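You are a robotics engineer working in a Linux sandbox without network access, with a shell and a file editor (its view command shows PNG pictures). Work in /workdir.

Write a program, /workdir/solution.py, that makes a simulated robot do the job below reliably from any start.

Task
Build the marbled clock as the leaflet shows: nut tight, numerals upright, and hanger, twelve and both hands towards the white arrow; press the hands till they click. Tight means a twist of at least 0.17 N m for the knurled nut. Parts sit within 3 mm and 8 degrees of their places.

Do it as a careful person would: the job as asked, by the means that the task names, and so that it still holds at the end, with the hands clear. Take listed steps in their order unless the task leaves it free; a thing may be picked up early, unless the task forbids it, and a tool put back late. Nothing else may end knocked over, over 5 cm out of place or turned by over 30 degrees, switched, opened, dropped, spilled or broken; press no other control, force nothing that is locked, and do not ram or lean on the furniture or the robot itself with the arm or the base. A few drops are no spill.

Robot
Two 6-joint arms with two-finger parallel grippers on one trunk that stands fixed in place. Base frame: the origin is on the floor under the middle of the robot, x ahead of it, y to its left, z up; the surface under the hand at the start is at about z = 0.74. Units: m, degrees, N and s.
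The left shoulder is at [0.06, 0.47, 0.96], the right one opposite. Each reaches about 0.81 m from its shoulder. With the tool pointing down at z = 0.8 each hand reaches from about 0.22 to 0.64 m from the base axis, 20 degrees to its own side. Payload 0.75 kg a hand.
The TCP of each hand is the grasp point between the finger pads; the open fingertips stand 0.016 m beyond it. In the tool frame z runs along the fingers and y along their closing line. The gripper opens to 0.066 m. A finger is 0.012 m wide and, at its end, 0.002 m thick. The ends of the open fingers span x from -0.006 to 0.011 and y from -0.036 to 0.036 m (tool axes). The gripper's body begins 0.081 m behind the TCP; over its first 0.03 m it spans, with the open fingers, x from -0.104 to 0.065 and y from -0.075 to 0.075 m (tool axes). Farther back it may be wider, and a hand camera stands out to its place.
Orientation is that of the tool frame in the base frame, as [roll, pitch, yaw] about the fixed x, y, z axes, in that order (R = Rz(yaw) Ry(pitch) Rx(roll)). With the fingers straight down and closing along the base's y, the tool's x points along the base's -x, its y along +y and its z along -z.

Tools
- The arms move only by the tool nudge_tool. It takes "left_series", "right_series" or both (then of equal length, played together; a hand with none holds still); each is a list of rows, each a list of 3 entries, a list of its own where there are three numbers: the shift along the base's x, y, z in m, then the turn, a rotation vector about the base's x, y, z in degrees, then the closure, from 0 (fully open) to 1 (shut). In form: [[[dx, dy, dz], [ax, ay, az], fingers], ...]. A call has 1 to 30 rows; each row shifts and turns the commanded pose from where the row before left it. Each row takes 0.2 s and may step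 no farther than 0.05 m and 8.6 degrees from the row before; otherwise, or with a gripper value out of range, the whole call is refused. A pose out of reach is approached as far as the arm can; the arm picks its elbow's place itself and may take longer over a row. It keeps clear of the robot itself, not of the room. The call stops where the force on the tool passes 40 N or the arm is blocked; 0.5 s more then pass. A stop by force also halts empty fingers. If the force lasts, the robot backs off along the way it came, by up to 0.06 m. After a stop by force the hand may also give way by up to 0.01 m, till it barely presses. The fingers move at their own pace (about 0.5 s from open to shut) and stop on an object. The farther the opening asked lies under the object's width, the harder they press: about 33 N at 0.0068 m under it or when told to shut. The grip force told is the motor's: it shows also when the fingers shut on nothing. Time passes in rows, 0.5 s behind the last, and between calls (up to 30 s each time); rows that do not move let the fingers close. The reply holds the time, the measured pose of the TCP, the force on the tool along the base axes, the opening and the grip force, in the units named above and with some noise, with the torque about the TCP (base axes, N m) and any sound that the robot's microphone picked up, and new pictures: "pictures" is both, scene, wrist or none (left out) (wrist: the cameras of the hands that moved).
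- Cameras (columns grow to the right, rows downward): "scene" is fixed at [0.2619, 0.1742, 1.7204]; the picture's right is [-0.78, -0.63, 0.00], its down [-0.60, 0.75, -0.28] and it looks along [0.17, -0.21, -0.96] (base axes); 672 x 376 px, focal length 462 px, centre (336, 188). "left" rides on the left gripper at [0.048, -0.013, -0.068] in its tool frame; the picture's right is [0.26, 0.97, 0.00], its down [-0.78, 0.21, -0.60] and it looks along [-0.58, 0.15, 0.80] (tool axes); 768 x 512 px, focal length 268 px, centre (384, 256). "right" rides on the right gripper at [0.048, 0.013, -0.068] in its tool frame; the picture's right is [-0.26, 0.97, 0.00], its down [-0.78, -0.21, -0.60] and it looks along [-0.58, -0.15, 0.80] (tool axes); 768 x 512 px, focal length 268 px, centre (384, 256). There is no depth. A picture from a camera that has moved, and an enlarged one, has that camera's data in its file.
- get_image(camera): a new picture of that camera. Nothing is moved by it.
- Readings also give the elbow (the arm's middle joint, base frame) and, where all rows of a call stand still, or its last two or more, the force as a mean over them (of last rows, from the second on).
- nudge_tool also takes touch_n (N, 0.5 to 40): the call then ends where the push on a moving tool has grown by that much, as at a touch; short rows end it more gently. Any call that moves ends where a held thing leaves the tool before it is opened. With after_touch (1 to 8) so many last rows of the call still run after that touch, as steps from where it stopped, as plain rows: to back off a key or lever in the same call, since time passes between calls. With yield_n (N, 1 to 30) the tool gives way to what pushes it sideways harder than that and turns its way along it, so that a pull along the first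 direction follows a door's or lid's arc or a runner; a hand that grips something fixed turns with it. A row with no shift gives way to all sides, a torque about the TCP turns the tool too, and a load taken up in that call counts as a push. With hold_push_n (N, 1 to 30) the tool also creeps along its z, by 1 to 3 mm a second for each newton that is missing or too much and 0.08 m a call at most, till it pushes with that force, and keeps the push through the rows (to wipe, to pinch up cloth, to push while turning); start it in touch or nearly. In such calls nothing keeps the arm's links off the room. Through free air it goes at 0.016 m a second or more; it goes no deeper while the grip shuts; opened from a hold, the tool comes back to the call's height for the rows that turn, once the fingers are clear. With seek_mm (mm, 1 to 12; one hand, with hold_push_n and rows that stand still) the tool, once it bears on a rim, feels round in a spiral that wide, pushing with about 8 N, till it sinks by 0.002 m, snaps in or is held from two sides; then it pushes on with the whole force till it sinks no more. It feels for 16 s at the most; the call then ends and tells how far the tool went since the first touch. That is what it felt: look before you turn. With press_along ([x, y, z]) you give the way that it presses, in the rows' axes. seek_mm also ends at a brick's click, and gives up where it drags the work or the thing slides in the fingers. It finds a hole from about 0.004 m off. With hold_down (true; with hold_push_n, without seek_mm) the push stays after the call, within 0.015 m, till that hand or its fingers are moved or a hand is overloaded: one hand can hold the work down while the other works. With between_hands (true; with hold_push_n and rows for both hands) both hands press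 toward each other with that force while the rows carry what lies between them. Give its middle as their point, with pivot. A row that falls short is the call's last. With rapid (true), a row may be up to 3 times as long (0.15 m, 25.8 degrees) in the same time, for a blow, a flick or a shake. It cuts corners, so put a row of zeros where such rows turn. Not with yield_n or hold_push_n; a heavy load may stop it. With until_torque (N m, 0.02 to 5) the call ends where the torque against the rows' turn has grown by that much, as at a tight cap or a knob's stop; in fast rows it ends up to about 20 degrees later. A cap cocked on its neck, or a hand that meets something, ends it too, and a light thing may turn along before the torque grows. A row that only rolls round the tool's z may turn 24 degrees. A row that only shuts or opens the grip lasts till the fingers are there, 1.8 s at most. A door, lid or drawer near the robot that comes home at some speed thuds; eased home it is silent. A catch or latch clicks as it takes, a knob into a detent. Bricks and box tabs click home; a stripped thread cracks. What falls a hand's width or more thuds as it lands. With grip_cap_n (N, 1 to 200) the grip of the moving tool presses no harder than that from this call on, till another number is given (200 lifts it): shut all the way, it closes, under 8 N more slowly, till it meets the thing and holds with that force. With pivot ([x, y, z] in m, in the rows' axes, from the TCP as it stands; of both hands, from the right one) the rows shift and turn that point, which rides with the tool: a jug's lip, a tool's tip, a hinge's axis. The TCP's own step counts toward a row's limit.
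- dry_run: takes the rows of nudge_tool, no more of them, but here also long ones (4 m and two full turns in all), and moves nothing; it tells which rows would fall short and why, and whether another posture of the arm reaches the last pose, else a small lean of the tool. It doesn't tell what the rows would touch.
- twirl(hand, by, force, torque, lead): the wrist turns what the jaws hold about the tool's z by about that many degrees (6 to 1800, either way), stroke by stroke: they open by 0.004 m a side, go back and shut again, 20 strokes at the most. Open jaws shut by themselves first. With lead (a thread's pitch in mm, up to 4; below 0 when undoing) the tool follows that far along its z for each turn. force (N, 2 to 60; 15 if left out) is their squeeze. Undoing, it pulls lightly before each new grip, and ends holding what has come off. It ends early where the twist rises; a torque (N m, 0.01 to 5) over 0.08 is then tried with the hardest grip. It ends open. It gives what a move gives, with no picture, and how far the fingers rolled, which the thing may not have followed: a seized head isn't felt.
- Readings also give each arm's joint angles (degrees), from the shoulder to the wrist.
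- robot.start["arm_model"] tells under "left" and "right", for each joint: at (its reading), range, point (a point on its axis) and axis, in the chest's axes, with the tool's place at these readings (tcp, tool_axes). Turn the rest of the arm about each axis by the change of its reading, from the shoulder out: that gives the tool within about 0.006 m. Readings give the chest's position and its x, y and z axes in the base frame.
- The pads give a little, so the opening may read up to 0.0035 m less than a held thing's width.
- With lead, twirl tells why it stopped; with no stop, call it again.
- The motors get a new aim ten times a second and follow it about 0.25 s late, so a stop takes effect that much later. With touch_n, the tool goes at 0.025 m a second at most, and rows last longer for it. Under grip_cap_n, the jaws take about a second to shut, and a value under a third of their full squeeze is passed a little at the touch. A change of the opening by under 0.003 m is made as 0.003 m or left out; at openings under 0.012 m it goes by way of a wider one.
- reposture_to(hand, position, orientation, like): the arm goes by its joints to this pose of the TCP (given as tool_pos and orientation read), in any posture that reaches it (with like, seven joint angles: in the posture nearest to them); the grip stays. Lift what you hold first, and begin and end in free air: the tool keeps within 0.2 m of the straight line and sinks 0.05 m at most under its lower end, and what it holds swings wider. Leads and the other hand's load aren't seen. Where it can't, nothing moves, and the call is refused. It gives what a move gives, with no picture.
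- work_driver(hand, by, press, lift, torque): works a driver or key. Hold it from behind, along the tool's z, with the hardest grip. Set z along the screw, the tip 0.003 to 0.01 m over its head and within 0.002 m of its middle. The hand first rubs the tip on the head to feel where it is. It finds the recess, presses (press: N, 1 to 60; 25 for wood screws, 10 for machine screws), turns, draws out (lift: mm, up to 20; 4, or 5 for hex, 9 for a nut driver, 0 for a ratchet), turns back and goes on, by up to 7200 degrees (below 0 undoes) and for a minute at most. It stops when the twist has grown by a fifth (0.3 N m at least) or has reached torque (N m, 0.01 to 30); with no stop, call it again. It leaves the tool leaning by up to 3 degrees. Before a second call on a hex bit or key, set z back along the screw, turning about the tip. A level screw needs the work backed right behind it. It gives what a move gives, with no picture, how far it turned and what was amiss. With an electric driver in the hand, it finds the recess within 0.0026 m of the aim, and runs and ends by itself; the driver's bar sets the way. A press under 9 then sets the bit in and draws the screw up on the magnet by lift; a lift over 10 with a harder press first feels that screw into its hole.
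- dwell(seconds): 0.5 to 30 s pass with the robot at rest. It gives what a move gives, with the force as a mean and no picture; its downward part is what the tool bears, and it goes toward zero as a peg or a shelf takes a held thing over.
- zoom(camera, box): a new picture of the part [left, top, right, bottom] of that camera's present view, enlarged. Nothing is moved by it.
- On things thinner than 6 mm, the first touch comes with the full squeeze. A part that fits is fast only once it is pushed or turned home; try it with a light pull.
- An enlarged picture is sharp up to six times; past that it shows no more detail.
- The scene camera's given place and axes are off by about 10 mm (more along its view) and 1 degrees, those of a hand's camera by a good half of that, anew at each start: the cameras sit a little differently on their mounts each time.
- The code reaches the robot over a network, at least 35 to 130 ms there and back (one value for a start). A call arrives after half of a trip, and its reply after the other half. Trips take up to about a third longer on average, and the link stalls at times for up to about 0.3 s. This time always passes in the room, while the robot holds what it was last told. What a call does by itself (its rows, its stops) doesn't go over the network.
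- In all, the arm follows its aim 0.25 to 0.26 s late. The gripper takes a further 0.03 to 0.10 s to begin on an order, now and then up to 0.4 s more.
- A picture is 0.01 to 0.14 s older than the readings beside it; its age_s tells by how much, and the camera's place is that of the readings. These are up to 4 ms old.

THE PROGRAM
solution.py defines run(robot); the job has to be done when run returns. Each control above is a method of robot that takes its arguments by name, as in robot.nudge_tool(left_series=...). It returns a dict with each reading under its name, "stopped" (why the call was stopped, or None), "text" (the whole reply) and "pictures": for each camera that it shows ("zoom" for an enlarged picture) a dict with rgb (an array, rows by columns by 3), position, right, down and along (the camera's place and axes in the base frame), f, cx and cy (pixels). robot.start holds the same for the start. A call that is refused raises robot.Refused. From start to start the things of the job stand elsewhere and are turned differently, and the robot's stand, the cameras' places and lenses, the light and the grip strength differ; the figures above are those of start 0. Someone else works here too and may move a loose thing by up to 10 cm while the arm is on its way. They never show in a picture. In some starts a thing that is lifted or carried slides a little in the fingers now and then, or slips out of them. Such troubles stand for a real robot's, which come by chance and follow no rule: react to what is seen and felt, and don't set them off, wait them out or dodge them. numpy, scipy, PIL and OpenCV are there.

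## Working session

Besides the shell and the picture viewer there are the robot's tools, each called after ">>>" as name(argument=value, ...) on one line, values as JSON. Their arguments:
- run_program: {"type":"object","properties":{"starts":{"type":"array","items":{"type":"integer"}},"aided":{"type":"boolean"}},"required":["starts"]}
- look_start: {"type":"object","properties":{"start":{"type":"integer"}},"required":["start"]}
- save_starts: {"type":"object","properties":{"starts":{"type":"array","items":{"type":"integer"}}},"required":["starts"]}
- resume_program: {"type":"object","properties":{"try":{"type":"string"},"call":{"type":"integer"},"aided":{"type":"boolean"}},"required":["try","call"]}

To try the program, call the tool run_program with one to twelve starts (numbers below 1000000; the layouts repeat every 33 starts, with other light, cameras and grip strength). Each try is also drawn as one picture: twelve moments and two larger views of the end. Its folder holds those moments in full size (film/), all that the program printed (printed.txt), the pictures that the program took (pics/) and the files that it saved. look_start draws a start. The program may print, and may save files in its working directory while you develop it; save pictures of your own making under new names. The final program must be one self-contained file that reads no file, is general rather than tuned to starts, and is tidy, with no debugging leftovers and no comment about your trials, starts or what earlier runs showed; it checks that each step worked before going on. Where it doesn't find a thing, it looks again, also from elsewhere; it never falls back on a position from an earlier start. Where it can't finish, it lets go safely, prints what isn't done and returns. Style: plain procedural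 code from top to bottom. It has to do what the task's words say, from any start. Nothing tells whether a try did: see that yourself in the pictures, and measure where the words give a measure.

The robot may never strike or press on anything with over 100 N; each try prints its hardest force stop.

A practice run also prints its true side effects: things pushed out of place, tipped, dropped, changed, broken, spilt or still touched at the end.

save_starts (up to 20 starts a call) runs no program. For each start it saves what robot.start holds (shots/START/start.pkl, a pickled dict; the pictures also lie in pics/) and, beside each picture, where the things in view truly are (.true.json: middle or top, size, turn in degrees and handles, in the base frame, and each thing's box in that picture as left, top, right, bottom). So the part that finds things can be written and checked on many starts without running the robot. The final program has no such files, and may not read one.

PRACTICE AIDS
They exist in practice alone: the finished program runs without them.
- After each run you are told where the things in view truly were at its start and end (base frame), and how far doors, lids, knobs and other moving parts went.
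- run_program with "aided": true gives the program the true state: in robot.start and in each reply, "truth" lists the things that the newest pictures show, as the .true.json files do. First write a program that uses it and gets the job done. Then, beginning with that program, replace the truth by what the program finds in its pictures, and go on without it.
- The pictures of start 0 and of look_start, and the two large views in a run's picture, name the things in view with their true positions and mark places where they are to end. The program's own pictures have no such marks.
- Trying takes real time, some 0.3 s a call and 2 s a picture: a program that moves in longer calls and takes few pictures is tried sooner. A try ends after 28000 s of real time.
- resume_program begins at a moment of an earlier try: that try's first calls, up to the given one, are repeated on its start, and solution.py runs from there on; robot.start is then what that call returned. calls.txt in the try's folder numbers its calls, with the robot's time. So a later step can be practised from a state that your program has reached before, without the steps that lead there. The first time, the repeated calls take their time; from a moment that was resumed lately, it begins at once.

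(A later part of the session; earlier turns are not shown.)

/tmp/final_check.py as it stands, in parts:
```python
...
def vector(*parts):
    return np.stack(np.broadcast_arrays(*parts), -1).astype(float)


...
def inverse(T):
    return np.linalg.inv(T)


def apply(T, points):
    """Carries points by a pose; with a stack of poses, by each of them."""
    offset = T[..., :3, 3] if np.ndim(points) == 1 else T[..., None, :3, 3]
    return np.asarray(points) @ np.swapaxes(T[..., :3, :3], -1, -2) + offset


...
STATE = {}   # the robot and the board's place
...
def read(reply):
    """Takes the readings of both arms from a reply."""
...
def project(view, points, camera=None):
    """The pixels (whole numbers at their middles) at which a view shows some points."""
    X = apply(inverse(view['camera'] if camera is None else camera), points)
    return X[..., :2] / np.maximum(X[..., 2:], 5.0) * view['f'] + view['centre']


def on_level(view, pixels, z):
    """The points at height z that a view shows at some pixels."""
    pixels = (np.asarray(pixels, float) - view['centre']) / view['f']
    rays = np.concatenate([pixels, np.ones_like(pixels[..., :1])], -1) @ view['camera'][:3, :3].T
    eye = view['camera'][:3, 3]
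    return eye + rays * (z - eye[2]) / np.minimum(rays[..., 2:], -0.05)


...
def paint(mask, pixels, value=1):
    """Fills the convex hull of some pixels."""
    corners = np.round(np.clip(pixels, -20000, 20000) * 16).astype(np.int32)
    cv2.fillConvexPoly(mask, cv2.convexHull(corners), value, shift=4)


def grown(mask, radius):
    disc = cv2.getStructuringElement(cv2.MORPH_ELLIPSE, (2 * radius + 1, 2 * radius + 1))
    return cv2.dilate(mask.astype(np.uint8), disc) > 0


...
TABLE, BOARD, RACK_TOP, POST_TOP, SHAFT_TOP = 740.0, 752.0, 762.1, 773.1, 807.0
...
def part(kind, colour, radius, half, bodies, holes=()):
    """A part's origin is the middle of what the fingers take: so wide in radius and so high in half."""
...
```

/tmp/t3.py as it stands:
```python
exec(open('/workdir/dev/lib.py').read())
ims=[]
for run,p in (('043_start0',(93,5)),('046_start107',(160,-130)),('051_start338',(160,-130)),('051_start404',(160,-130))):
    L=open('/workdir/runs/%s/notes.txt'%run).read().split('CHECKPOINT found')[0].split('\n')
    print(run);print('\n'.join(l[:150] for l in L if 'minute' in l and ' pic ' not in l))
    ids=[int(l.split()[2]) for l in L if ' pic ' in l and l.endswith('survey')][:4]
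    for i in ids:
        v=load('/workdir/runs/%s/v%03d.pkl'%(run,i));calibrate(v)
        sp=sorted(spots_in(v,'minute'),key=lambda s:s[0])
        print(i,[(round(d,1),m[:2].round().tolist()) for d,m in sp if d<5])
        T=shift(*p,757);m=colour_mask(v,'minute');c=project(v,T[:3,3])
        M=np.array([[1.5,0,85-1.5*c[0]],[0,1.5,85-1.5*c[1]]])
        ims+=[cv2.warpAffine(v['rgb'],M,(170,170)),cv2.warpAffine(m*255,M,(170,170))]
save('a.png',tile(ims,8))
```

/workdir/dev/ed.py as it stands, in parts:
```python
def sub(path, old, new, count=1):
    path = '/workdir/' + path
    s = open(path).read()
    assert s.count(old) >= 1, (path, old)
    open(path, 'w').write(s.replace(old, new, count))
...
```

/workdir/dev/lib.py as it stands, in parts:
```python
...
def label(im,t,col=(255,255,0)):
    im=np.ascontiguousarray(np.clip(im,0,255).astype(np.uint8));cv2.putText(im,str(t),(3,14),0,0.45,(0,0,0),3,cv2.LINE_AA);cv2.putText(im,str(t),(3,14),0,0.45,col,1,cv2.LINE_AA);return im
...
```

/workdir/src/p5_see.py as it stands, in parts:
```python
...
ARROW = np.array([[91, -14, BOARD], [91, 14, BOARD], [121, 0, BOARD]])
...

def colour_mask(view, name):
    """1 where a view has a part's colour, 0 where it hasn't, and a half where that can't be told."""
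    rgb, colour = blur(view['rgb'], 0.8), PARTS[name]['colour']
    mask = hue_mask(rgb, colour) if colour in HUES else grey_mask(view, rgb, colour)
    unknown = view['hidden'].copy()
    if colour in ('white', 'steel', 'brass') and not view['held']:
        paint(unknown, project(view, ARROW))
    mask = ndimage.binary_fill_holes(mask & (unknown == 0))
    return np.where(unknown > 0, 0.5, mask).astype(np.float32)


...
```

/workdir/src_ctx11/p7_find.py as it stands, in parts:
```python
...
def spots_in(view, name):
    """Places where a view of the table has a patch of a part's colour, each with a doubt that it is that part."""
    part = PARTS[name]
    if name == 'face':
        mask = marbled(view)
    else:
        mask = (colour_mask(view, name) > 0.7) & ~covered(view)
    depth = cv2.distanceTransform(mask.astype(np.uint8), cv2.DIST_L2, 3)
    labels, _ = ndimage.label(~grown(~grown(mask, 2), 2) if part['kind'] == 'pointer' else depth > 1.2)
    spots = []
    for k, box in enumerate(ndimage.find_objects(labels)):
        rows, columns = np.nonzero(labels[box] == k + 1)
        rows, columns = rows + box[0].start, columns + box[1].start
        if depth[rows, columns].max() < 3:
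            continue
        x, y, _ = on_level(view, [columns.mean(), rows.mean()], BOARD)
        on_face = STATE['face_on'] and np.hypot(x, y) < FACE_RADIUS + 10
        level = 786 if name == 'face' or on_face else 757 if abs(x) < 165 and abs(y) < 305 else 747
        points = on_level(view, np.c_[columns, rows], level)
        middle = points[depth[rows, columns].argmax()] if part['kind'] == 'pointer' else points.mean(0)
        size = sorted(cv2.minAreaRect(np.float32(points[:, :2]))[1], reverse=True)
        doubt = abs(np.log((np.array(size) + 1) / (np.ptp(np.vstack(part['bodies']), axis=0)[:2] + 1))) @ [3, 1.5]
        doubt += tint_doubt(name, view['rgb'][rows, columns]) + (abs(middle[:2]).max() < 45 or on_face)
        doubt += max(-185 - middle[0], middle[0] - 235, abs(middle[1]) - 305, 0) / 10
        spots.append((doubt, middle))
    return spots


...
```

```bash
cd /workdir; cat src/p4_models.py; cat src/p9b_job.py
```

```text
# ---------------------------------------------------------------- the parts, and what stands in the way

def prism(corners, low, high):
    """A convex body whose outline is mirrored about its x axis."""
    return np.array([[x, side * y, z] for z in (low, high) for x, y in corners for side in (1, -1)], float)


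def drum(radius, low, high, count=48, x=0.0, y=0.0):
    return np.vstack([ring(radius, low, count, x, y), ring(radius, high, count, x, y)])


def part(kind, colour, radius, half, bodies, holes=()):
    """A part's origin is the middle of what the fingers take: so wide in radius and so high in half."""
    core = np.array([14.0 if kind == 'plate' else 0, 0, 0])
    skin = np.vstack([body.mean(0) + (body[::max(1, len(body) // 12)] - body.mean(0)) * share
                      for body in (bodies[:1] if kind == 'peg' else bodies) for share in (0.4, 0.85)])
    return {'kind': kind, 'colour': colour, 'radius': radius, 'half': half, 'bodies': bodies, 'holes': holes,
            'core': core, 'skin': skin}


def peg(colour):
    head = np.vstack([drum(10.5, -4.5, 3.7), ring(9.7, 4.5, 48)])
    stem = np.vstack([prism([(-4, 4), (4, 4)], -10, -4.5), rectangle(-2.5, 2.5, -2.5, 2.5, -11.5)])
    return part('peg', colour, 10.5, 4.5, [head, stem])


def pointer(colour, half, blade, holes):
    tail = [(-16, 3), (-5, 3)]
    return part('pointer', colour, 8.5, half,
                [drum(8.5, -half, half), prism(tail, -half, 2 - half), prism(blade, -half, 2 - half)], holes)


PARTS = {
    'hanger': part('plate', 'steel', 13, 1, [prism([(-13, 9), (-9, 13), (26, 13), (41, 7)], -1, 1)],
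                   [(0, 4.6), (33, 3.2)]),
    'washer': part('ring', 'red', 15, 1.5, [drum(15, -1.5, 1.5)], [(0, 4.3)]),
    'nut': part('ring', 'brass', 12.3, 4.5, [drum(12.5, -4.5, 4.5, 12)], [(0, 4.2)]),
    'twelve': peg('red'), 'three': peg('yellow'), 'six': peg('green'), 'nine': peg('orange'),
    'hour': pointer('black', 4, [(5, 3.5), (28, 5), (40, 0)], [(0, 2.7)]),
    'minute': pointer('white', 5.5, [(5, 2.45), (40.6, 3.5), (58, 0)], []),
    'face': part('face', 'blue', FACE_RADIUS, 4, [drum(FACE_RADIUS, -FACE_THICKNESS, 0)]),
}
PEGS = {'twelve': 0, 'three': -90, 'six': 180, 'nine': 90}   # the bearings of their sockets

FIXTURES = (
    [rectangle(-160, 160, -300, 300, BOARD), rectangle(-45, 45, -45, 45, 765), rectangle(-28, 28, -28, 28, 769),
     ring(4, 794), ring(2.6, SHAFT_TOP), rectangle(6, 34, -284, -123, 762), ring(37, 782, 24, 0, 205),
     rectangle(85, 125, -142, -128, 760), rectangle(98, 112, -207, -193, 760),
     rectangle(-145, 105, -560, -335, 790), rectangle(138, 450, -600, -338, 826), rectangle(-300, 400, 325, 640, 810)]
    + [ring(8, POST_TOP, 12, x, y) for x in (-46.5, 46.5) for y in (-46.5, 46.5)])
MAP_CORNER = np.array([-450, -650])
LEAFLET_LEAN = 0.36


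def bodies_at(name, T):
    return [apply(T, body) for body in PARTS[name]['bodies']]


def height_map(without=()):
    """The height of whatever stands on the table, mm by mm."""
    heights = np.full((1300, 1000), TABLE, np.float32)
    bodies = FIXTURES + [body for name, T in WORLD.items() if name not in without for body in bodies_at(name, T)]
    foot, half = STATE['leaflet']
    if 'leaflet' not in without:
        bodies += [apply(foot, rectangle(LEAFLET_LEAN * h, 250, -half, half, h + 5)) for h in range(0, 265, 5)]
    for body in sorted(bodies, key=lambda body: body[:, 2].max()):
        paint(heights, body[:, :2] - MAP_CORNER, body[:, 2].max())
    return heights


def widened(heights, radius):
    return cv2.dilate(heights, cv2.getStructuringElement(cv2.MORPH_ELLIPSE, (2 * radius + 1, 2 * radius + 1)))


def height_under(heights, points):
    column, row = np.moveaxis(np.round(points[..., :2] - MAP_CORNER).astype(int), -1, 0)
    return heights[np.clip(row, 0, heights.shape[0] - 1), np.clip(column, 0, heights.shape[1] - 1)]


# ---------------------------------------------------------------- choosing poses of the tool

# Points on the gripper's body: its rail, the block on its back, the camera and the wrist.
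GRIPPER = np.array([[x, y, z] for xs, ys, z in (
    ((-28, 4, 36), range(-75, 76, 25), -81), ((-28, 36), (-75, 75), -120), ((-80, -55), (-25, 0, 25), -81),
    ((-104,), (-25, 0, 25), -90), ((-104,), (-25, 25), -125), ((48,), (-22, 22), -62), ((68,), (-22, 22), -75),
    ((-45, 45), (-45, 45), -200)) for x in xs for y in ys], float)


def finger_points(shut, wide):
    """Points on the fingers' ends all the way between two openings, and on their roots."""
    ends = [[x, side * y, 16 - d] for d in (0, 3, 7, 12, 18, 26) for side in (1, -1)
            for x in np.linspace(-1.5 - 0.344 * d, 8.43 + 0.196 * d, 3)
            for y in (shut / 2 + 1, wide / 2 + 1.59 + 0.449 * d)]
    roots = [(np.minimum(FINGER_ROOT, 42) + [0, wide / 2, 0]) * [1, side, 1] for side in (1, -1)]
    return np.array(ends), np.vstack(roots)


def effort(hand, T):
    """How badly some tool poses suit an arm: stretched it aims poorly; out of its reach this is infinite."""
    q = joints_for(hand, T)
    margin = np.minimum(q - JOINT_LOW, JOINT_HIGH - q)[..., [0, 3, 4, 5]].min(-1)
    elbow = q[..., 2] + min(0, ARM[hand]['x'][8])
    corners = apply(forward(hand, q), np.vstack([GRIPPER, TIP]))
    off_stand = np.maximum(corners[..., 0] - 192, corners[..., 2] - 851).min(-1) > 0
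    off_shoulder = norm(corners[..., :2] - SHOULDER[hand][:2]).min(-1) > 190
    cost = (np.maximum(70 - elbow, 0) / 22) ** 2 + (np.maximum(14 - margin, 0) / 10) ** 2
    cost += np.maximum(q[..., 1] - 65, 0) ** 2 / 3
    within = (margin > 3) & (elbow > 30) & (q[..., 2] < 150) & (q[..., 1] > -95) & (q[..., 1] < 70)
    return np.where(within & off_stand & off_shoulder, cost, np.inf)


def viewpoints(point, height, sideways=(0,), hands=tuple(SIDE), heading=None):
    """An arm and its poses, side by side with the fingertips at a height, for looking down at a point."""
    headings, leans = (a.ravel() for a in np.meshgrid(np.arange(0, 360, 10.0), (20, 30, 40, 50)))
    back = (height - 690) * (0.31 + (leans - 30) / 64)
    T = np.array([shift(*point[:2], height) @ turn(2, headings) @ pinch(vector(-back, y, 0), 0, leans)
                  for y in sideways])
    clear = (apply(T, GRIPPER)[..., 2] - height_under(height_map(), apply(T, GRIPPER))).min(-1) > 30
    choices = []
    for hand in hands:
        cost = np.where(clear, effort(hand, T), np.inf).max(0) + ((leans - 30) / 15) ** 2 + 0.7 * ARM[hand]['parked']
        if heading is None:
            cost += abs(joints_for(hand, T[0]) - ARM[hand]['q']).max(-1) / 150
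        else:
            cost += abs(wrap(headings - heading)) / 30
        choices.append((cost.min(), hand, T[:, cost.argmin()]))
    cost, hand, poses = min(choices, key=lambda choice: choice[0])
    return hand, list(poses) if np.isfinite(cost) else []


def calibrate_arm(hand):
    """Finds the camera's seat on the hand, then the arm's errors from a few views of the board."""
    use(hand)
    side = SIDE[hand]

    def visit(x, y, height, heading):
        for T in viewpoints((x, y * side), height, hands=[hand], heading=heading * side)[1]:
            travel(hand, T)

    for place in ((-50, -100, 900, 0), (100, -100, 880, 40), (-60, -230, 880, -40), (100, 60, 880, 0)):
        visit(*place)
        if calibrate_mount(hand):
            break
    fitted = 0
    for place in 2 * ((-20, -60, 990, 0), (0, -80, 980, 45), (0, -40, 900, 90), (30, 0, 860, -20), (0, 0, 960, -30)):
        visit(*place)
        view = snap(hand)
        if calibrate(view):
            fitted += 1
            if fitted == 1:
                balance_colours(view)
        if fitted == 4:
            return True
    return False


def zoom_on(hand, points):
    """An enlarged picture of some points, as the hand's camera sees them now."""
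    pixels = project(dict(ARM[hand]['lens'], camera=tool(hand) @ ARM[hand]['mount']), points)
    low, high = pixels.min(0), pixels.max(0)
    k = np.clip(((high - low) / [3, 2]).max() * 1.25 + 6, 43, 255)
    middle = np.clip((low + high) / 2, [1.5 * k, k], [768 - 1.5 * k, 512 - k])
    return snap(hand, [int(v) for v in np.r_[middle - [1.5 * k, k], middle + [1.5 * k, k]]])


# ---------------------------------------------------------------- the nut

TIGHT = 0.25      # N m
NUT_TURNS = 4.5   # the nut needs more than these to come down its thread


def swing_for_nut():
    """The arm, and its grasps from the start to the end of the widest easy stroke about the shaft."""
    headings, leans = np.arange(0, -540, -15.0), np.array([-35, -25, -15, 0, 15, 25, 35])
    rise = 5 * np.sin(np.radians(leans))
    G = pinch(vector(rise, 0, abs(rise) - 1.7), 0, leans)
    poses = shift(*WORLD['face'][:2, 3], NUT_SEATED) @ turn(2, headings)
    possible = np.isfinite(pair_costs('nut', poses, G, room_for('nut')))
    choices = []
    for hand, clear in zip(SIDE, possible):
        cost = np.where(clear, effort(hand, poses[:, None] @ G), np.inf)
        cost[1:] += np.where(abs(np.diff(joints_for(hand, poses[:, None] @ G), axis=0)).max(-1) < 45, 0, np.inf)
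        choices += [(cost[k:k + steps + 1, j].max() + 24 / steps + abs(leans[j]) / 30, hand, headings[k], steps, j)
                    for k in range(24) for steps in (3, 4, 6, 8, 10) for j in range(len(leans))]
    cost, hand, heading, steps, j = min(choices)
    note('swing', cost, hand, heading, steps, leans[j])  #DEV
    return hand, turn(2, heading) @ G[j], 15 * steps


def about_shaft(G, angle):
    """The tool's pose for a grasp of the nut, turned clockwise by an angle."""
    return shift(*WORLD['face'][:2, 3], NUT_SEATED) @ turn(2, -angle) @ G


def swing(hand, G, start, end, free):
    """Turns the tool about the shaft. Gives the twist that resists at the end."""
    path = joints_for(hand, about_shaft(G, np.linspace(start, end, int(abs(end - start) / 8) + 2)[1:]))
    reply = send(hand, commands_along(hand, path), free)
    axis = ARM[hand]['read'][:3, 2]
    return np.dot(reply[hand + '_torque'], axis) / axis[2]


def straighten_face(hand, G):
    """Looks whether the face has wandered, and turns it back under the open fingertips; the hanger follows it."""
    for _ in range(3):
        glide(hand, about_shaft(raised(G, 32), 0))
        follow_face(look(hand))
        error = bearing(WORLD['face'][:3, 0]) - CREEP
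        if abs(error) < 2:
            return
        start = max(0, -error)
        settle(hand, about_shaft(raised(G, 3), start), 1.2)
        glide(hand, about_shaft(raised(G, -8), start), 2, False)
        swing(hand, raised(G, -8), start, start + error, False)
        glide(hand, raised(aim(hand), 12), 3, False)


def tighten_nut(hand, G, sweep, idle):
    """Screws the nut down stroke by stroke till its twist has risen twice by TIGHT over that of the idle strokes.

    A light push keeps the movement in its cradle. Gives whether the nut is tight, and how far it was turned.
    """
    arm = ARM[hand]
    use(hand)
    arm['asked'] = widths('nut')[1]
    travel(hand, about_shaft(raised(G, 30), 0))
    DEV['tag'] = 'screw'  #DEV
    G = raised(G, follow_face(look(hand)))
    turned, risen, above = 0, 0, min(WORLD['nut'][2, 3] - NUT_SEATED, 5.5)
    while risen < 2 and turned < 8 * 360:
        if not risen and (above - turned / 360 < 1.5 or turned % 600 < sweep):
            straighten_face(hand, G)
        grasp = raised(G, max(0.7, above - turned / 400))
        settle(hand, about_shaft(grasp, 0))
        set_opening(hand, 0, False, grip_cap_n=200)
        if not 19 < arm['opening'] < 27:
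            break
        angles, twists, rises = [0], [], [0]
        while angles[-1] < sweep and rises[-1] < TIGHT and arm['opening'] > 19:
            angles.append(min(angles[-1] + (5 if rises[-1] > 0.08 or risen else 15), sweep))
            twists.append(swing(hand, raised(grasp, -3), angles[-2], angles[-1], False))
            friction = [np.interp(angles[-1], *stroke) for stroke in idle[-5:]] or [0.2]
            rises.append(twists[-1] - np.median(friction))
        note('stroke', turned, 'twists', np.array(twists), 'rise', rises[-1], 'tips', fingertips(tool(hand)), 'opening', arm['opening'])  #DEV
        slipped_off = arm['opening'] <= 19 and max(rises) > 0.8 * TIGHT
        risen = risen + 1 if rises[-1] >= TIGHT or np.median(rises) > 0.8 * TIGHT or slipped_off else 0
        if np.median(rises) < 0.1 and not risen and arm['opening'] > 19:
            idle.append((angles[1:], twists))
        turned += angles[-1]
        relax(hand)
        set_opening(hand, widths('nut')[1], False)
        swing(hand, raised(grasp, 2), angles[-1], 0, True)
    set_opening(hand, widths('nut')[1], False)
    glide(hand, raised(aim(hand), 30))
    board_may_have_slid(2.0)
    return risen == 2, turned


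# ---------------------------------------------------------------- the job

STEPS = {'hanger': 'hanger on the shaft', 'washer': 'washer on the shaft', 'face': 'face on the shaft',
         'nut': 'nut on and tight', **{name: f'numeral {name} in its socket' for name in PEGS},
         'hour': 'hour hand pressed on', 'minute': 'minute hand pressed on'}
PART_NAMES = ('face', 'hanger', 'washer', 'twelve', 'six', 'three', 'nine', 'nut', 'minute', 'hour')


def seated(name):
    """Whether a part was last seen on its seat; a hand must have clicked."""
    seat, T, kind = seats(name)[0], WORLD[name], PARTS[name]['kind']
    aside, above = norm(T[:2, 3] - seat[:2, 3]), T[2, 3] - seat[2, 3]
    error = untwist(inverse(seat) @ T)[3:]
    if kind == 'ring':
        return aside < 2.5 and above < (8 if name == 'washer' else 3) and abs(slope(T[:3, 2]) - 90) > 83
    if kind == 'peg':
        return aside < 4 and abs(above) < 2.5 and norm(error) < 7
    if kind == 'pointer':
        return name in STATE['clicked'] and aside < 2.5 and norm(error) < 7
    if kind == 'plate':   # the parts over it will press it flat
        return aside < 2.5 and above < 8 and norm(error[:2]) < 12 and abs(error[2]) < 3
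    return aside < 2.5 and abs(above) < 3 and norm(error[:2]) < 5 and abs(error[2]) < 3


def on_shaft(name):
    """Whether a part was last seen threaded on the shaft and about level, or has clicked on to it."""
    T = WORLD[name]
    tilt = slope(T[:3, 2])
    level = tilt < 20 or tilt > 160 and PARTS[name]['kind'] == 'ring'
    return name in STATE['clicked'] or name not in PEGS and level and norm(T[:2, 3] - seats(name)[0][:2, 3]) < 8


def check_seat(name):
    """Looks at a part's seat from two sides and enters the part if it is found there."""
    DEV['tag'] = 'check_' + name  #DEV
    if name == 'face':
        return inspect_face(np.array([0, 0, FACE_TOP]))
    seat = WORLD[name] = seats(name)[0]
    hand, poses = viewpoints(seat[:3, 3], 855, (-45, 45))
    use(hand)
    ARM[hand]['asked'] = WIDEST
    views, offsets = [], []
    for T in poses:
        travel(hand, T)
        view = look(hand)
        offsets.append(follow_face(view) if STATE['face_on'] else 0.0)
        views.append(zoom_on(hand, apply(seat, 1.3 * np.vstack(PARTS[name]['bodies']))))
    del WORLD[name]
    seat = seats(name)[0]
    yaws = (0, -7, 7) if PARTS[name]['kind'] in ('plate', 'pointer') else (0,)
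    heights, play = ((0,), 0.3) if name == 'hanger' else ((0, 3, 6, -3, -6), 2)
    spread = [1.5, 1.5, play, play, play, 6]
    T, share = max((fit_part(name, views, raised(seat, z) @ turn(2, yaw), spread, (2.5,) + FINE)
                    for z in heights for yaw in yaws), key=lambda fit: fit[1])
    T, match = read_numeral(name, views, T) if name in PEGS else (T, 1.0)
    note('check', name, untwist(inverse(seat) @ T), 'share', share, 'match', match, 'offsets', np.array(offsets))  #DEV
    if share > (0.3 if name == 'hanger' else 0.5) and match > 0.8:
        WORLD[name] = raised(T, -np.mean(offsets))


def bring(name, done=seated, aside=False):
    """Moves a part, finding it anew each time, until it lies as wanted. Gives whether it does."""
    STATE['handling'], place = name, None
    for attempt in range(13):
        if name not in WORLD and not find([name], place):
            return False
        if done(name) or attempt == 12:
            return done(name)
        place = reseat(name, attempt / 3) if on_shaft(name) and not aside else move(name, aside, attempt / 3)
        if norm((place - seats(name)[0][:3, 3])[:2]) < 8:
            check_seat(name)
        if name not in WORLD:
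            inspect(name, place)


def out_of_the_way(name):
    """Whether a loose part can still be taken once the face is on."""
    return norm(WORLD[name][:2, 3]) > 112 and norm(np.vstack(bodies_at(name, WORLD[name]))[:, :2]).min() > 88


def fit_face_on():
    """Clears the loose parts from where the face will be and puts it on."""
    loose = PART_NAMES[3:]
    forget_moved(loose)
    for name in loose:
        bring(name, out_of_the_way, aside=True)
    if not bring('face'):
        return False
    WORLD['face'] = shift(*WORLD['face'][:2, 3], FACE_TOP) @ turn(2, bearing(WORLD['face'][:3, 0]))
    STATE['face_on'] = True
    return True


def screw_nut_down():
    """Tightens the nut and checks, by the turns that it took or else by its height, that it is down on the face."""
    stroke, idle, turned = swing_for_nut(), [], 0
    for _ in range(3):
        tight, angle = tighten_nut(*stroke, idle)
        turned += angle
        if tight and turned > NUT_TURNS * 360:
            WORLD['nut'] = shift(*WORLD['face'][:2, 3], NUT_SEATED)
            return True
        check_seat('nut')
        if tight and 'nut' in WORLD and WORLD['nut'][2, 3] < NUT_SEATED + 3:
            return True
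        if not bring('nut'):
            break
    return False


def pegs_still_in():
    """Looks whether all numerals are still in their sockets, and puts back any that is not."""
    forget_moved(PEGS)
    return all(bring(name) for name in PEGS)


def fit(name):
    """Does the leaflet's step for a part. Gives whether it has worked."""
    if name == 'face':
        return fit_face_on()
    if name == 'hour' and not pegs_still_in():
        return False
    return bring(name) and (name != 'nut' or screw_nut_down())


def withdraw():
    """Puts back whatever is still held and takes both arms away from the clock."""
    for hand, arm in ARM.items():
        if arm['holds']:
            if norm(arm['origin'][:2, 3]) > 10:
                put_back(hand)
            let_go(hand)
    for hand in SIDE:
        park(hand)


def build(to_do):
    """Goes through the leaflet's steps in their order, and strikes each off the list once it has worked."""
    find(PART_NAMES)
    checkpoint('found')  #DEV
    while to_do and fit(to_do[0]):
        done_step(to_do[0], True)  #DEV
        to_do.pop(0)
    if to_do: done_step(to_do[0], False)  #DEV
    if not to_do and not pegs_still_in():
        to_do += [name for name in PEGS if name not in WORLD or not seated(name)]


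def run(robot):
    robot = Counted(robot)  #DEV
    to_do = list(STEPS)
    try:
        if wake_up(robot) and calibrate_arm('left') and calibrate_arm('right'):
            build(to_do)
        else:
            print('The green board was not found.')
    except (robot.Refused, ValueError, LookupError) as trouble:
        print('The work was broken off:', trouble)
        import traceback; traceback.print_exc()  #DEV
    withdraw()
    finish()  #DEV
    if to_do:
        print('Not done:', ', '.join(STEPS[name] for name in to_do) + '.')
    elif abs(bearing(WORLD['face'][:3, 0])) > 8:
        print('Not done: the parts are on, but the twelve does not point the way of the arrow.')
    else:
        print('The clock is built.')
```

```bash
cd /workdir; grep -n "def covered" -A22 src/*.py | cut -d: -f3- | cut -c1-170; grep -n "def paint" -A8 src/*.py; grep -n "def project" -A14 src/*.py; cat src/p6_face.py; python3 /tmp/t3.py
```

```text
def covered(view):
src/p6_face.py-15-    """Where a view shows the shaft or a small part whose place is known."""


src/p6_face.py-18-        poses[view['held']] = tool(view['hand']) @ ARM[view['hand']]['grip']
src/p6_face.py-19-    mask = np.zeros(view['hidden'].shape, np.uint8)


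src/p6_face.py-22-            paint(mask, project(view, body))
src/p6_face.py-23-    return grown(mask, 4)
src/p6_face.py-24-
src/p6_face.py-25-

src/p6_face.py-27-    """Finds the pose of the face's upper side near where it is expected; None if it isn't there."""
src/p6_face.py-28-    view, guess = dict(view, hidden=view['hidden'] | covered(view)), expected
src/p6_face.py-29-    prior = np.diag(1 / np.asarray(spread, float) ** 2)
src/p6_face.py-30-    scale = view['f'] / (view['camera'][2, 3] - guess[2, 3])
src/p6_face.py-31-    steps = np.arange(-110, 111, 4.0)

src/p6_face.py-33-    disc = (norm(X) < FACE_RADIUS).astype(np.float32)


src/p6_face.py-36-    light = np.clip((view['rgb'][..., 2] - 40) / 60, 0, 1)
src/p3_calib.py:37:def paint(mask, pixels, value=1):
src/p3_calib.py-38-    """Fills the convex hull of some pixels."""
src/p3_calib.py-39-    corners = np.round(np.clip(pixels, -20000, 20000) * 16).astype(np.int32)
src/p3_calib.py-40-    cv2.fillConvexPoly(mask, cv2.convexHull(corners), value, shift=4)
src/p3_calib.py-41-
src/p3_calib.py-42-
src/p3_calib.py-43-def grown(mask, radius):
src/p3_calib.py-44-    disc = cv2.getStructuringElement(cv2.MORPH_ELLIPSE, (2 * radius + 1, 2 * radius + 1))
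src/p3_calib.py-45-    return cv2.dilate(mask.astype(np.uint8), disc) > 0
src/p3_calib.py:11:def project(view, points, camera=None):
src/p3_calib.py-12-    """The pixels (whole numbers at their middles) at which a view shows some points."""
src/p3_calib.py-13-    X = apply(inverse(view['camera'] if camera is None else camera), points)
src/p3_calib.py-14-    return X[..., :2] / np.maximum(X[..., 2:], 5.0) * view['f'] + view['centre']
src/p3_calib.py-15-
src/p3_calib.py-16-
src/p3_calib.py-17-def on_level(view, pixels, z):
src/p3_calib.py-18-    """The points at height z that a view shows at some pixels."""
src/p3_calib.py-19-    pixels = (np.asarray(pixels, float) - view['centre']) / view['f']
src/p3_calib.py-20-    rays = np.concatenate([pixels, np.ones_like(pixels[..., :1])], -1) @ view['camera'][:3, :3].T
src/p3_calib.py-21-    eye = view['camera'][:3, 3]
src/p3_calib.py-22-    return eye + rays * (z - eye[2]) / np.minimum(rays[..., 2:], -0.05)
src/p3_calib.py-23-
src/p3_calib.py-24-
src/p3_calib.py-25-def sample(image, pixels, outside=0):


# ---------------------------------------------------------------- seeing the face

FACE_DETAIL = np.vstack([SOCKET_RIMS, round_rim(SOCKET_HALF, 0, 16, hole=True)])


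def marbled(view):
    """Where a view is blue, with the white veins filled in."""
    size = int(3 * view['f'] / (view['camera'][2, 3] - FACE_TOP)) + 1
    return ~grown(~grown(blueness(blur(view['rgb'], 0.8)) > 0.5, size), size)


def covered(view):
    """Where a view shows the shaft or a small part whose place is known."""
    poses = {name: T for name, T in WORLD.items() if name != 'face'}
    if view['held'] not in (None, 'face'):
        poses[view['held']] = tool(view['hand']) @ ARM[view['hand']]['grip']
    mask = np.zeros(view['hidden'].shape, np.uint8)
    for body in [body for name, T in poses.items() for body in bodies_at(name, T)] + [drum(4.5, 769, SHAFT_TOP)]:
        if body[:, 2].max() > FACE_TOP or not STATE['face_on']:
            paint(mask, project(view, body))
    return grown(mask, 4)


def fit_face(view, expected, spread, any_turn=False):
    """Finds the pose of the face's upper side near where it is expected; None if it isn't there."""
    view, guess = dict(view, hidden=view['hidden'] | covered(view)), expected
    prior = np.diag(1 / np.asarray(spread, float) ** 2)
    scale = view['f'] / (view['camera'][2, 3] - guess[2, 3])
    steps = np.arange(-110, 111, 4.0)
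    X = vector(steps[:, None], steps, 0)
    disc = (norm(X) < FACE_RADIUS).astype(np.float32)
    v = match_regions(marbled(view), view['hidden'] == 0, lambda v: project(view, apply(guess @ twist(v), X)),
                      lambda sigma, v: blur(disc, sigma / scale / 4), np.zeros(6), prior, (12, 6, 3))
    light = np.clip((view['rgb'][..., 2] - 40) / 60, 0, 1)
    for reach in (8, 5, 3, 2):
        if reach == 5:
            turns = turn(2, np.arange(-45, 45, 0.5) if any_turn else np.arange(-8, 8.1, 0.5))
            pixels = project(view, apply(guess @ twist(v) @ turns, ring(SOCKET_RADIUS, 0, 4)))
            shade = blur(np.maximum(light, view['hidden']), 2 * scale)
            best = turns[(sample(shade, pixels, 1).sum(1) + 0.3 * abs(turns[:, 1, 0])).argmin()]
            guess, v = guess @ best, untwist(inverse(best) @ twist(v) @ best)
        T = guess @ twist(v)
        found = [rim_edges(view, moved_rims(rims, T), view['camera'], reach, image)
                 for rims, image in ((FACE_RIM, None), (FACE_DETAIL, light))[:1 + (reach < 8)]]
        points, edges, normals = (np.vstack(both) for both in zip(*found))
        points = apply(inverse(T), points)

        def misfit(v):
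            return ((project(view, apply(guess @ twist(v), points)) - edges) * normals).sum(1)

        v, _ = solve_pose(misfit, v, prior, reach / 5)
    T, radii = guess @ twist(v), norm(points)[abs(misfit(v)) < 0.8]
    sockets_seen = (abs(radii - SOCKET_RADIUS) < 8).sum() >= 6
    note('face', untwist(T), (radii > 75).sum(), (abs(radii - SOCKET_RADIUS) < 8).sum(), len(points))  #DEV
    if ((radii > 75) | (radii < 10)).sum() < 18 or any_turn and not sockets_seen:
        return None
    return T if sockets_seen else T @ turn(2, bearing((inverse(T) @ expected)[:3, 0]))
043_start0
 175.4 try minute [  2.49 141.2  757.  ] 1.19
 180.9 search minute [  4.9  138.94 795.75] tilt 0.0 outline 0.17 share 0.2 gap -3.14 0.17 0.25
 180.9 try minute [-178.11  -63.03  747.  ] 1.78
 187.7 search minute [-186.79  -89.92  804.01] tilt 136.37 outline 0.17 share 0.02 gap 54.17 0.04 -1.45
 187.7 try minute [-153.12 -153.07  757.  ] 1.82
 193.4 search minute [-154.41 -149.14  760.5 ] tilt 90.0 outline 0.12 share 0.12 gap 5.15 0.11 0.1
 193.4 try minute [ -9.5  263.08 757.  ] 2.11
 206.8 search minute [-34.08 257.35 774.09] tilt 0.01 outline 0.14 share 0.19 gap -21.66 0.24 -0.32
 290.1 try minute [-182.96   -5.07  747.  ] 0.71
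 296.3 search minute [-210.62   25.    789.76] tilt 135.43 outline 0.02 share 0.05 gap 39.88 0.07 -1.07
 296.3 try minute [ 98.35 -25.25 757.  ] 1.0
 308.4 search minute [ 97.19 -16.58 757.49] tilt 0.02 outline 0.98 share 0.62 gap 0.28 0.74 1.17
11 [(np.float64(2.0), [-153.0, -150.0]), (np.float64(2.8), [31.0, 181.0]), (np.float64(3.1), [-12.0, 17.0]), (np.float64(3.4), [87.0, 20.0]), (np.float64(3.6), [-19.0, 277.0]), (np.float64(4.6), [76.0, 206.0])]
12 [(np.float64(1.5), [116.0, -135.0]), (np.float64(2.4), [2.0, 185.0]), (np.float64(3.2), [97.0, -21.0]), (np.float64(3.3), [90.0, 20.0]), (np.float64(3.3), [107.0, -201.0]), (np.float64(3.4), [82.0, -77.0]), (np.float64(3.6), [3.0, -98.0]), (np.float64(3.9), [-48.0, 279.0])]
13 [(np.float64(1.2), [2.0, 142.0]), (np.float64(1.6), [99.0, -140.0]), (np.float64(3.4), [89.0, 25.0]), (np.float64(3.5), [88.0, -318.0]), (np.float64(3.5), [99.0, -19.0]), (np.float64(4.0), [40.0, 216.0]), (np.float64(4.2), [227.0, 155.0]), (np.float64(4.7), [133.0, -321.0])]
14 [(np.float64(1.6), [-178.0, -63.0]), (np.float64(1.7), [95.0, -140.0]), (np.float64(1.8), [-153.0, -153.0]), (np.float64(2.1), [-10.0, 263.0]), (np.float64(2.3), [-21.0, 243.0]), (np.float64(3.3), [-12.0, 9.0]), (np.float64(3.5), [-194.0, -207.0]), (np.float64(3.7), [31.0, 137.0]), (np.float64(4.3), [10.0, -300.0]), (np.float64(4.3), [-133.0, -322.0])]
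046_start107
 161.1 try minute [ 163.68 -135.81  757.  ] 0.19
 166.8 search minute [ 192.42 -116.17  797.83] tilt 43.43 outline 0.15 share 0.06 gap 36.47 0.07 -0.9
 166.8 try minute [208.44  -7.57 747.  ] 1.46
 171.6 search minute [232.91  -8.07 807.  ] tilt 180.0 outline 0.16 share 0.07 gap -73.49 0.07 -1.99
 171.6 try minute [ 216.87 -134.27  747.  ] 1.62
 176.9 search minute [ 205.33 -108.15  795.18] tilt 178.61 outline 0.09 share 0.04 gap -66.32 0.05 -1.87
 176.9 try minute [-60.43 247.76 757.  ] 1.68
 186.2 search minute [-36.7  227.09 788.77] tilt 135.51 outline 0.16 share 0.25 gap 0.0 0.23 0.33
 282.4 try minute [ 161.42 -124.18  757.  ] 0.1
 289.7 search minute [ 159.98 -129.78  757.5 ] tilt 0.03 outline 0.95 share 0.59 gap -0.33 0.68 1.11
11 [(np.float64(2.6), [34.0, 184.0]), (np.float64(3.2), [-11.0, -1.0]), (np.float64(3.6), [-17.0, 284.0]), (np.float64(4.6), [79.0, 209.0]), (np.float64(4.8), [-182.0, -64.0])]
12 [(np.float64(0.3), [163.0, -128.0]), (np.float64(1.5), [209.0, -8.0]), (np.float64(1.5), [110.0, -134.0]), (np.float64(1.6), [217.0, -134.0]), (np.float64(2.4), [1.0, 190.0]), (np.float64(3.2), [108.0, -200.0]), (np.float64(3.3), [202.0, 225.0])]
13 [(np.float64(0.2), [164.0, -136.0]), (np.float64(1.6), [110.0, -140.0]), (np.float64(2.5), [3.0, 140.0]), (np.float64(2.8), [-41.0, 155.0]), (np.float64(2.9), [-21.0, 6.0]), (np.float64(3.0), [48.0, 164.0]), (np.float64(4.0), [20.0, -300.0])]
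14 [(np.float64(0.8), [168.0, -134.0]), (np.float64(1.5), [118.0, -139.0]), (np.float64(1.7), [-60.0, 248.0]), (np.float64(2.2), [-10.0, 160.0]), (np.float64(2.4), [30.0, 149.0]), (np.float64(3.0), [-11.0, 12.0]), (np.float64(3.3), [-131.0, -9.0]), (np.float64(3.5), [-114.0, 135.0])]
051_start338
 163.3 try minute [ 163.78 -135.13  757.  ] 0.35
 169.3 search minute [ 192.19 -118.56  796.73] tilt 44.1 outline 0.18 share 0.09 gap 46.2 0.0 -1.15
 169.3 try minute [ 203.06 -147.53  747.  ] 1.17
 175.1 search minute [ 219.12 -137.25  751.25] tilt 90.0 outline 0.17 share 0.07 gap -0.0 0.0 0.18
 175.1 try minute [  1.86 142.13 757.  ] 1.19
 181.4 search minute [  4.43 142.5  795.54] tilt 0.0 outline 0.13 share 0.27 gap 0.0 0.0 0.34
 181.4 try minute [207.56  -7.84 747.  ] 1.58
 188.7 search minute [238.98 -12.93 799.04] tilt 43.6 outline 0.17 share 0.11 gap 49.2 0.0 -1.21
 287.6 try minute [ 160.99 -124.44  757.  ] 0.17
 295.0 search minute [ 160.16 -129.79  757.49] tilt 0.03 outline 0.96 share 0.61 gap -0.01 0.0 1.15
11 [(np.float64(2.6), [32.0, 183.0]), (np.float64(3.2), [-12.0, -6.0]), (np.float64(3.7), [-17.0, 277.0]), (np.float64(4.7), [-76.0, -20.0])]
12 [(np.float64(0.4), [160.0, -130.0]), (np.float64(1.2), [203.0, -148.0]), (np.float64(1.5), [117.0, -134.0]), (np.float64(1.6), [208.0, -8.0]), (np.float64(2.2), [1.0, 188.0])]
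13 [(np.float64(0.3), [164.0, -135.0]), (np.float64(1.2), [2.0, 142.0]), (np.float64(1.6), [111.0, -140.0]), (np.float64(2.3), [-32.0, 173.0]), (np.float64(4.0), [138.0, -316.0]), (np.float64(4.4), [-17.0, -301.0]), (np.float64(4.8), [36.0, 208.0])]
14 [(np.float64(0.9), [167.0, -134.0]), (np.float64(1.5), [121.0, -140.0]), (np.float64(1.9), [-114.0, 136.0]), (np.float64(2.5), [33.0, 149.0]), (np.float64(3.1), [-11.0, 14.0])]
051_start404
 166.7 try minute [ 164.41 -135.18  757.  ] 0.29
 172.9 search minute [ 162.12 -130.56  754.95] tilt 132.02 outline 0.8 share 0.38 gap -7.02 0.0 0.77
 172.9 try minute [ 181.35 -142.11  747.  ] 0.72
 178.7 search minute [ 212.18 -134.8   764.84] tilt 38.26 outline 0.39 share 0.06 gap 15.27 0.0 -0.14
 178.7 try minute [208.55 -60.37 747.  ] 1.32
 184.3 search minute [208.43 -85.86 772.82] tilt 47.41 outline 0.26 share 0.13 gap 19.86 0.0 -0.28
 184.3 try minute [ 37.48 182.58 757.  ] 2.2
 191.1 search minute [ 38.83 193.83 791.64] tilt 48.53 outline 0.22 share 0.25 gap 0.0 0.0 0.36
 290.9 try minute [ 161.92 -124.57  757.  ] 0.13
 298.7 search minute [ 160.12 -129.54  757.49] tilt 0.02 outline 0.95 share 0.58 gap -0.01 0.0 1.09
11 [(np.float64(2.2), [33.0, 183.0]), (np.float64(3.2), [-11.0, -7.0]), (np.float64(4.7), [-181.0, -62.0])]
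12 [(np.float64(0.4), [163.0, -129.0]), (np.float64(1.3), [209.0, -60.0]), (np.float64(1.5), [118.0, -134.0]), (np.float64(2.6), [245.0, -143.0])]
13 [(np.float64(0.3), [164.0, -135.0]), (np.float64(1.6), [115.0, -141.0]), (np.float64(2.4), [2.0, 141.0]), (np.float64(2.9), [20.0, -299.0]), (np.float64(3.4), [48.0, 164.0]), (np.float64(4.2), [-21.0, 5.0]), (np.float64(5.0), [136.0, -319.0])]
14 [(np.float64(0.8), [168.0, -134.0]), (np.float64(1.5), [120.0, -139.0]), (np.float64(2.6), [30.0, 150.0]), (np.float64(3.1), [-114.0, 135.0]), (np.float64(3.1), [-12.0, 14.0]), (np.float64(3.3), [-131.0, -8.0])]
```

```bash
cd /workdir; cp -r src src_v1; cat dev/ed.py; python3 - <<'E'
exec(open('dev/ed.py').read())
sub('src/p5_see.py','''def colour_mask(view, name):''','''def leaflet_in(view):
    """Where a view shows the leaflet."""
    foot, half = STATE['leaflet']
    ground = apply(inverse(foot), on_level(view, vector(*np.indices(view['hidden'].shape)[::-1]), TABLE))
    return (ground[..., 0] > 0) & (abs(ground[..., 1]) < half)


def colour_mask(view, name):''')
sub('src/p5_see.py','''        paint(unknown, project(view, ARROW))
''','''        paint(unknown, project(view, ARROW))
        unknown |= leaflet_in(view)
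''')
sub('src/p7_find.py','''    depth = cv2.distanceTransform(mask.astype(np.uint8), cv2.DIST_L2, 3)
    labels, _ = ndimage.label(~grown(~grown(mask, 2), 2) if part['kind'] == 'pointer' else depth > 1.2)
''','''    patches = mask.astype(np.uint8)
    depth = cv2.distanceTransform(patches, cv2.DIST_L2, 3)
    if part['kind'] == 'pointer':   # a hand may lie across the arrow
        paint(patches, project(view, ARROW))
        labels = ndimage.label(~grown(~grown(patches, 2), 2))[0] * mask
    else:
        labels = ndimage.label(depth > 1.2)[0]
''')
sub('src/p7_find.py','''    for k, box in enumerate(ndimage.find_objects(labels)):
        rows, columns = np.nonzero(labels[box] == k + 1)
        rows, columns = rows + box[0].start, columns + box[1].start
        if depth[rows, columns].max() < 3:
            continue
''','''    for label in np.unique(labels[depth >= 3]):
        rows, columns = np.nonzero(labels == label)
''')
E
python3 /tmp/t3.py | grep -v " try \| search " | sed 's/np.float64//g'; cat dev/t_survey.py
```

```text
def sub(path, old, new, count=1):
    path = '/workdir/' + path
    s = open(path).read()
    assert s.count(old) >= 1, (path, old)
    open(path, 'w').write(s.replace(old, new, count))
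def between(path, a, b, new):
    path = '/workdir/' + path
    s = open(path).read()
    open(path, 'w').write(s[:s.index(a)] + new + (s[s.index(b):] if b else ''))
043_start0
11 [((1.1), [87.0, 20.0]), ((1.9), [-153.0, -150.0]), ((2.8), [31.0, 181.0]), ((3.1), [-12.0, 17.0]), ((3.6), [-19.0, 277.0]), ((4.6), [76.0, 206.0])]
12 [((0.7), [97.0, -21.0]), ((1.5), [116.0, -135.0]), ((2.4), [2.0, 185.0]), ((3.3), [107.0, -201.0]), ((3.4), [82.0, -77.0]), ((3.6), [3.0, -98.0]), ((3.9), [-48.0, 279.0])]
13 [((0.3), [99.0, -19.0]), ((1.2), [2.0, 142.0]), ((1.6), [99.0, -140.0]), ((3.5), [88.0, -318.0]), ((4.0), [40.0, 216.0]), ((4.7), [133.0, -321.0])]
14 [((1.6), [-178.0, -63.0]), ((1.7), [95.0, -140.0]), ((1.8), [-153.0, -153.0]), ((2.1), [-10.0, 263.0]), ((2.3), [-21.0, 243.0]), ((3.3), [-12.0, 9.0]), ((3.5), [-194.0, -207.0]), ((3.7), [31.0, 137.0]), ((4.3), [10.0, -300.0]), ((4.4), [-133.0, -322.0])]
046_start107
11 [((2.6), [34.0, 184.0]), ((3.2), [-11.0, -1.0]), ((3.6), [-17.0, 284.0]), ((4.6), [79.0, 209.0]), ((4.8), [-182.0, -64.0])]
12 [((0.3), [163.0, -128.0]), ((1.5), [110.0, -134.0]), ((2.4), [1.0, 190.0]), ((3.2), [108.0, -200.0])]
13 [((0.2), [164.0, -136.0]), ((1.6), [110.0, -140.0]), ((2.5), [3.0, 140.0]), ((2.8), [-41.0, 155.0]), ((2.9), [-21.0, 6.0]), ((3.0), [48.0, 164.0]), ((4.0), [20.0, -300.0])]
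14 [((0.3), [156.0, -163.0]), ((1.5), [118.0, -139.0]), ((1.7), [-60.0, 248.0]), ((2.2), [-10.0, 160.0]), ((2.4), [30.0, 149.0]), ((3.0), [-11.0, 12.0]), ((3.3), [-131.0, -9.0]), ((3.5), [-114.0, 135.0])]
051_start338
11 [((2.6), [32.0, 183.0]), ((3.2), [-12.0, -6.0]), ((3.7), [-17.0, 277.0]), ((4.7), [-76.0, -20.0])]
12 [((0.4), [160.0, -130.0]), ((1.5), [117.0, -134.0]), ((2.2), [1.0, 188.0])]
13 [((0.3), [164.0, -135.0]), ((1.2), [2.0, 142.0]), ((1.6), [111.0, -140.0]), ((2.3), [-32.0, 173.0]), ((4.0), [138.0, -316.0]), ((4.4), [-17.0, -301.0]), ((4.8), [36.0, 208.0])]
14 [((0.4), [155.0, -162.0]), ((1.5), [121.0, -140.0]), ((1.9), [-114.0, 136.0]), ((2.5), [33.0, 149.0]), ((3.1), [-11.0, 14.0])]
051_start404
11 [((2.2), [33.0, 183.0]), ((3.2), [-11.0, -7.0]), ((4.7), [-181.0, -62.0])]
12 [((0.5), [163.0, -129.0]), ((1.5), [118.0, -134.0])]
13 [((0.3), [164.0, -135.0]), ((1.6), [115.0, -141.0]), ((2.4), [2.0, 141.0]), ((2.9), [20.0, -299.0]), ((3.4), [48.0, 164.0]), ((4.2), [-21.0, 5.0]), ((5.0), [136.0, -319.0])]
14 [((0.2), [155.0, -163.0]), ((1.5), [120.0, -139.0]), ((2.6), [30.0, 150.0]), ((3.1), [-114.0, 135.0]), ((3.1), [-12.0, 14.0]), ((3.3), [-131.0, -8.0])]
exec(open('/workdir/dev/data.py').read())
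names=['face','hanger','washer','twelve','six','three','nine','nut','minute','hour']
F=pickle.load(open('/tmp/fits.pkl','rb'))
for d in RUNS[:-1]:
    I=index(d);V=[wide(f) for f in I['survey']];last=load(I['zoom_minute'][1],False);WORLD.clear()
    line=[]
    for n in names:
        S=sorted([s+(i,) for i,v in enumerate(V) for s in spots_in(v,n)],key=lambda s:s[0])
        p=true(last,n,d)[0] if n=='face' else apply(F[d,n],PARTS[n]['core'])
        U=[]
        for s in S:
            if all(norm((s[1]-u[1])[:2])>20 for u in U) and s[0]<4: U.append(s)
        r=[i for i,s in enumerate(U) if norm((s[1]-p)[:2])<(18 if n!='face' else 40)]
        line.append('%s:%s/%d(%.1f,%d)'%(n[:3],r[0] if r else '-',len(U),U[r[0]][0] if r else 0,norm((U[r[0]][1]-p)[:2]) if r else 0))
        if n!='face': WORLD[n]=F[d,n]
    print(d[-2:],*line)
```

View /workdir/pics/a.png

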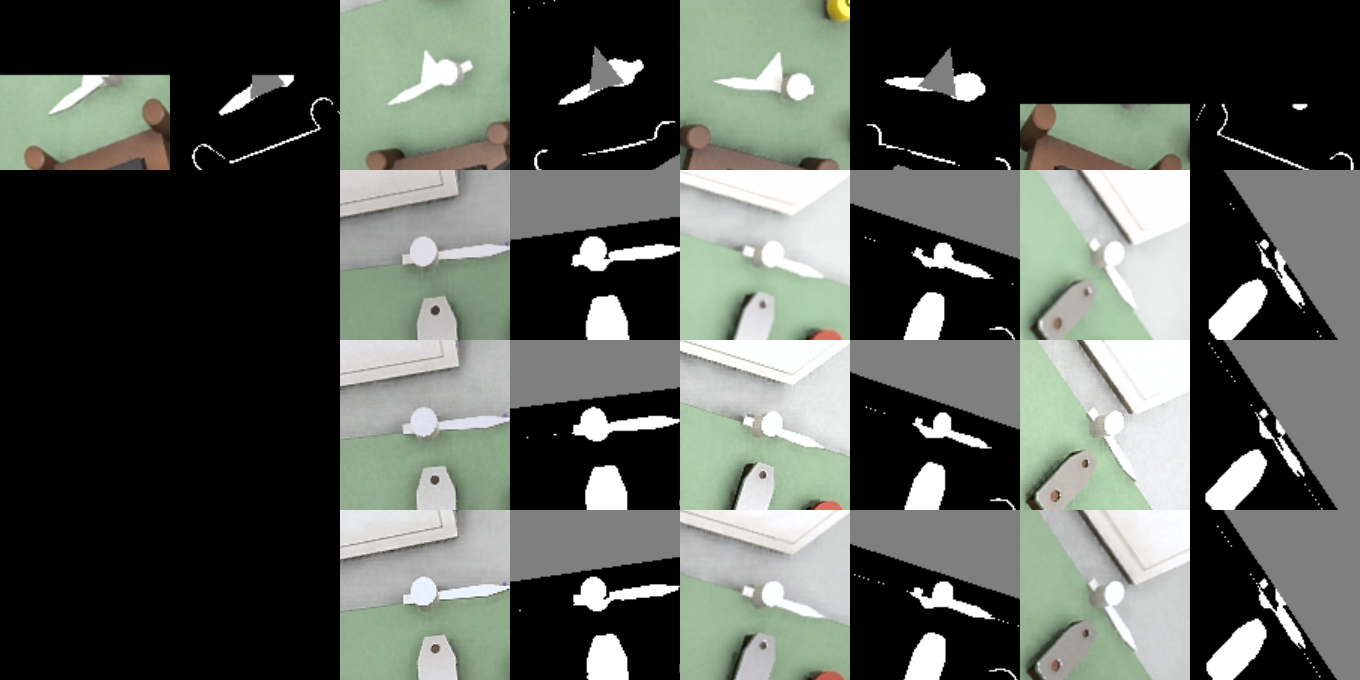

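```bash
cd /workdir; grep -h " leaflet " runs/046_start107/notes.txt runs/051_start338/notes.txt runs/051_start404/notes.txt runs/043_start0/notes.txt; grep -n "leaflet" src/p2_move.py src/p3_calib.py src/p9a_handle.py src/p8_plan.py; cat dev/layouts.py | head -30
```

```text
 113.3 leaflet [193.61  52.9  740.     0.     0.     1.5 ] 2.41 0
 115.0 leaflet [193.51  56.9  740.     0.     0.     1.5 ] 2.41 0
 115.5 leaflet [193.64  51.9  740.     0.     0.     1.5 ] 2.41 0
 121.1 leaflet [207.7  103.04 740.     0.     0.    -1.5 ] 2.31 0
src/p2_move.py:139:def off_leaflet(T):
src/p2_move.py:140:    """The tool's pose drawn back as far as the gripper needs to pass the leaflet."""
src/p2_move.py:141:    foot, half = STATE['leaflet']
src/p2_move.py:163:        clear = off_leaflet(at_height(between, height - 1))
src/p3_calib.py:420:    STATE.update(robot=robot, face_on=False, board_from_base=np.eye(4), leaflet=(shift(185, 0, TABLE), 330),
import json
def layout(s):
    T={t['name']:t for c in ('scene','left','right') for t in json.load(open(f'/workdir/shots/{s%33}/pics/000_{c}.true.json'))['things']}
    for n,o in (('clock movement',(0,0)),('green lesson board',(0,0)),('clock hanger',(.105,-.135)),('rubber washer',(.105,-.2)),('marbled clock face',(0,.205))):
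        if n in T: return T,[round((T[n]['centre'][i]-o[i])*1000) for i in (0,1)]
```

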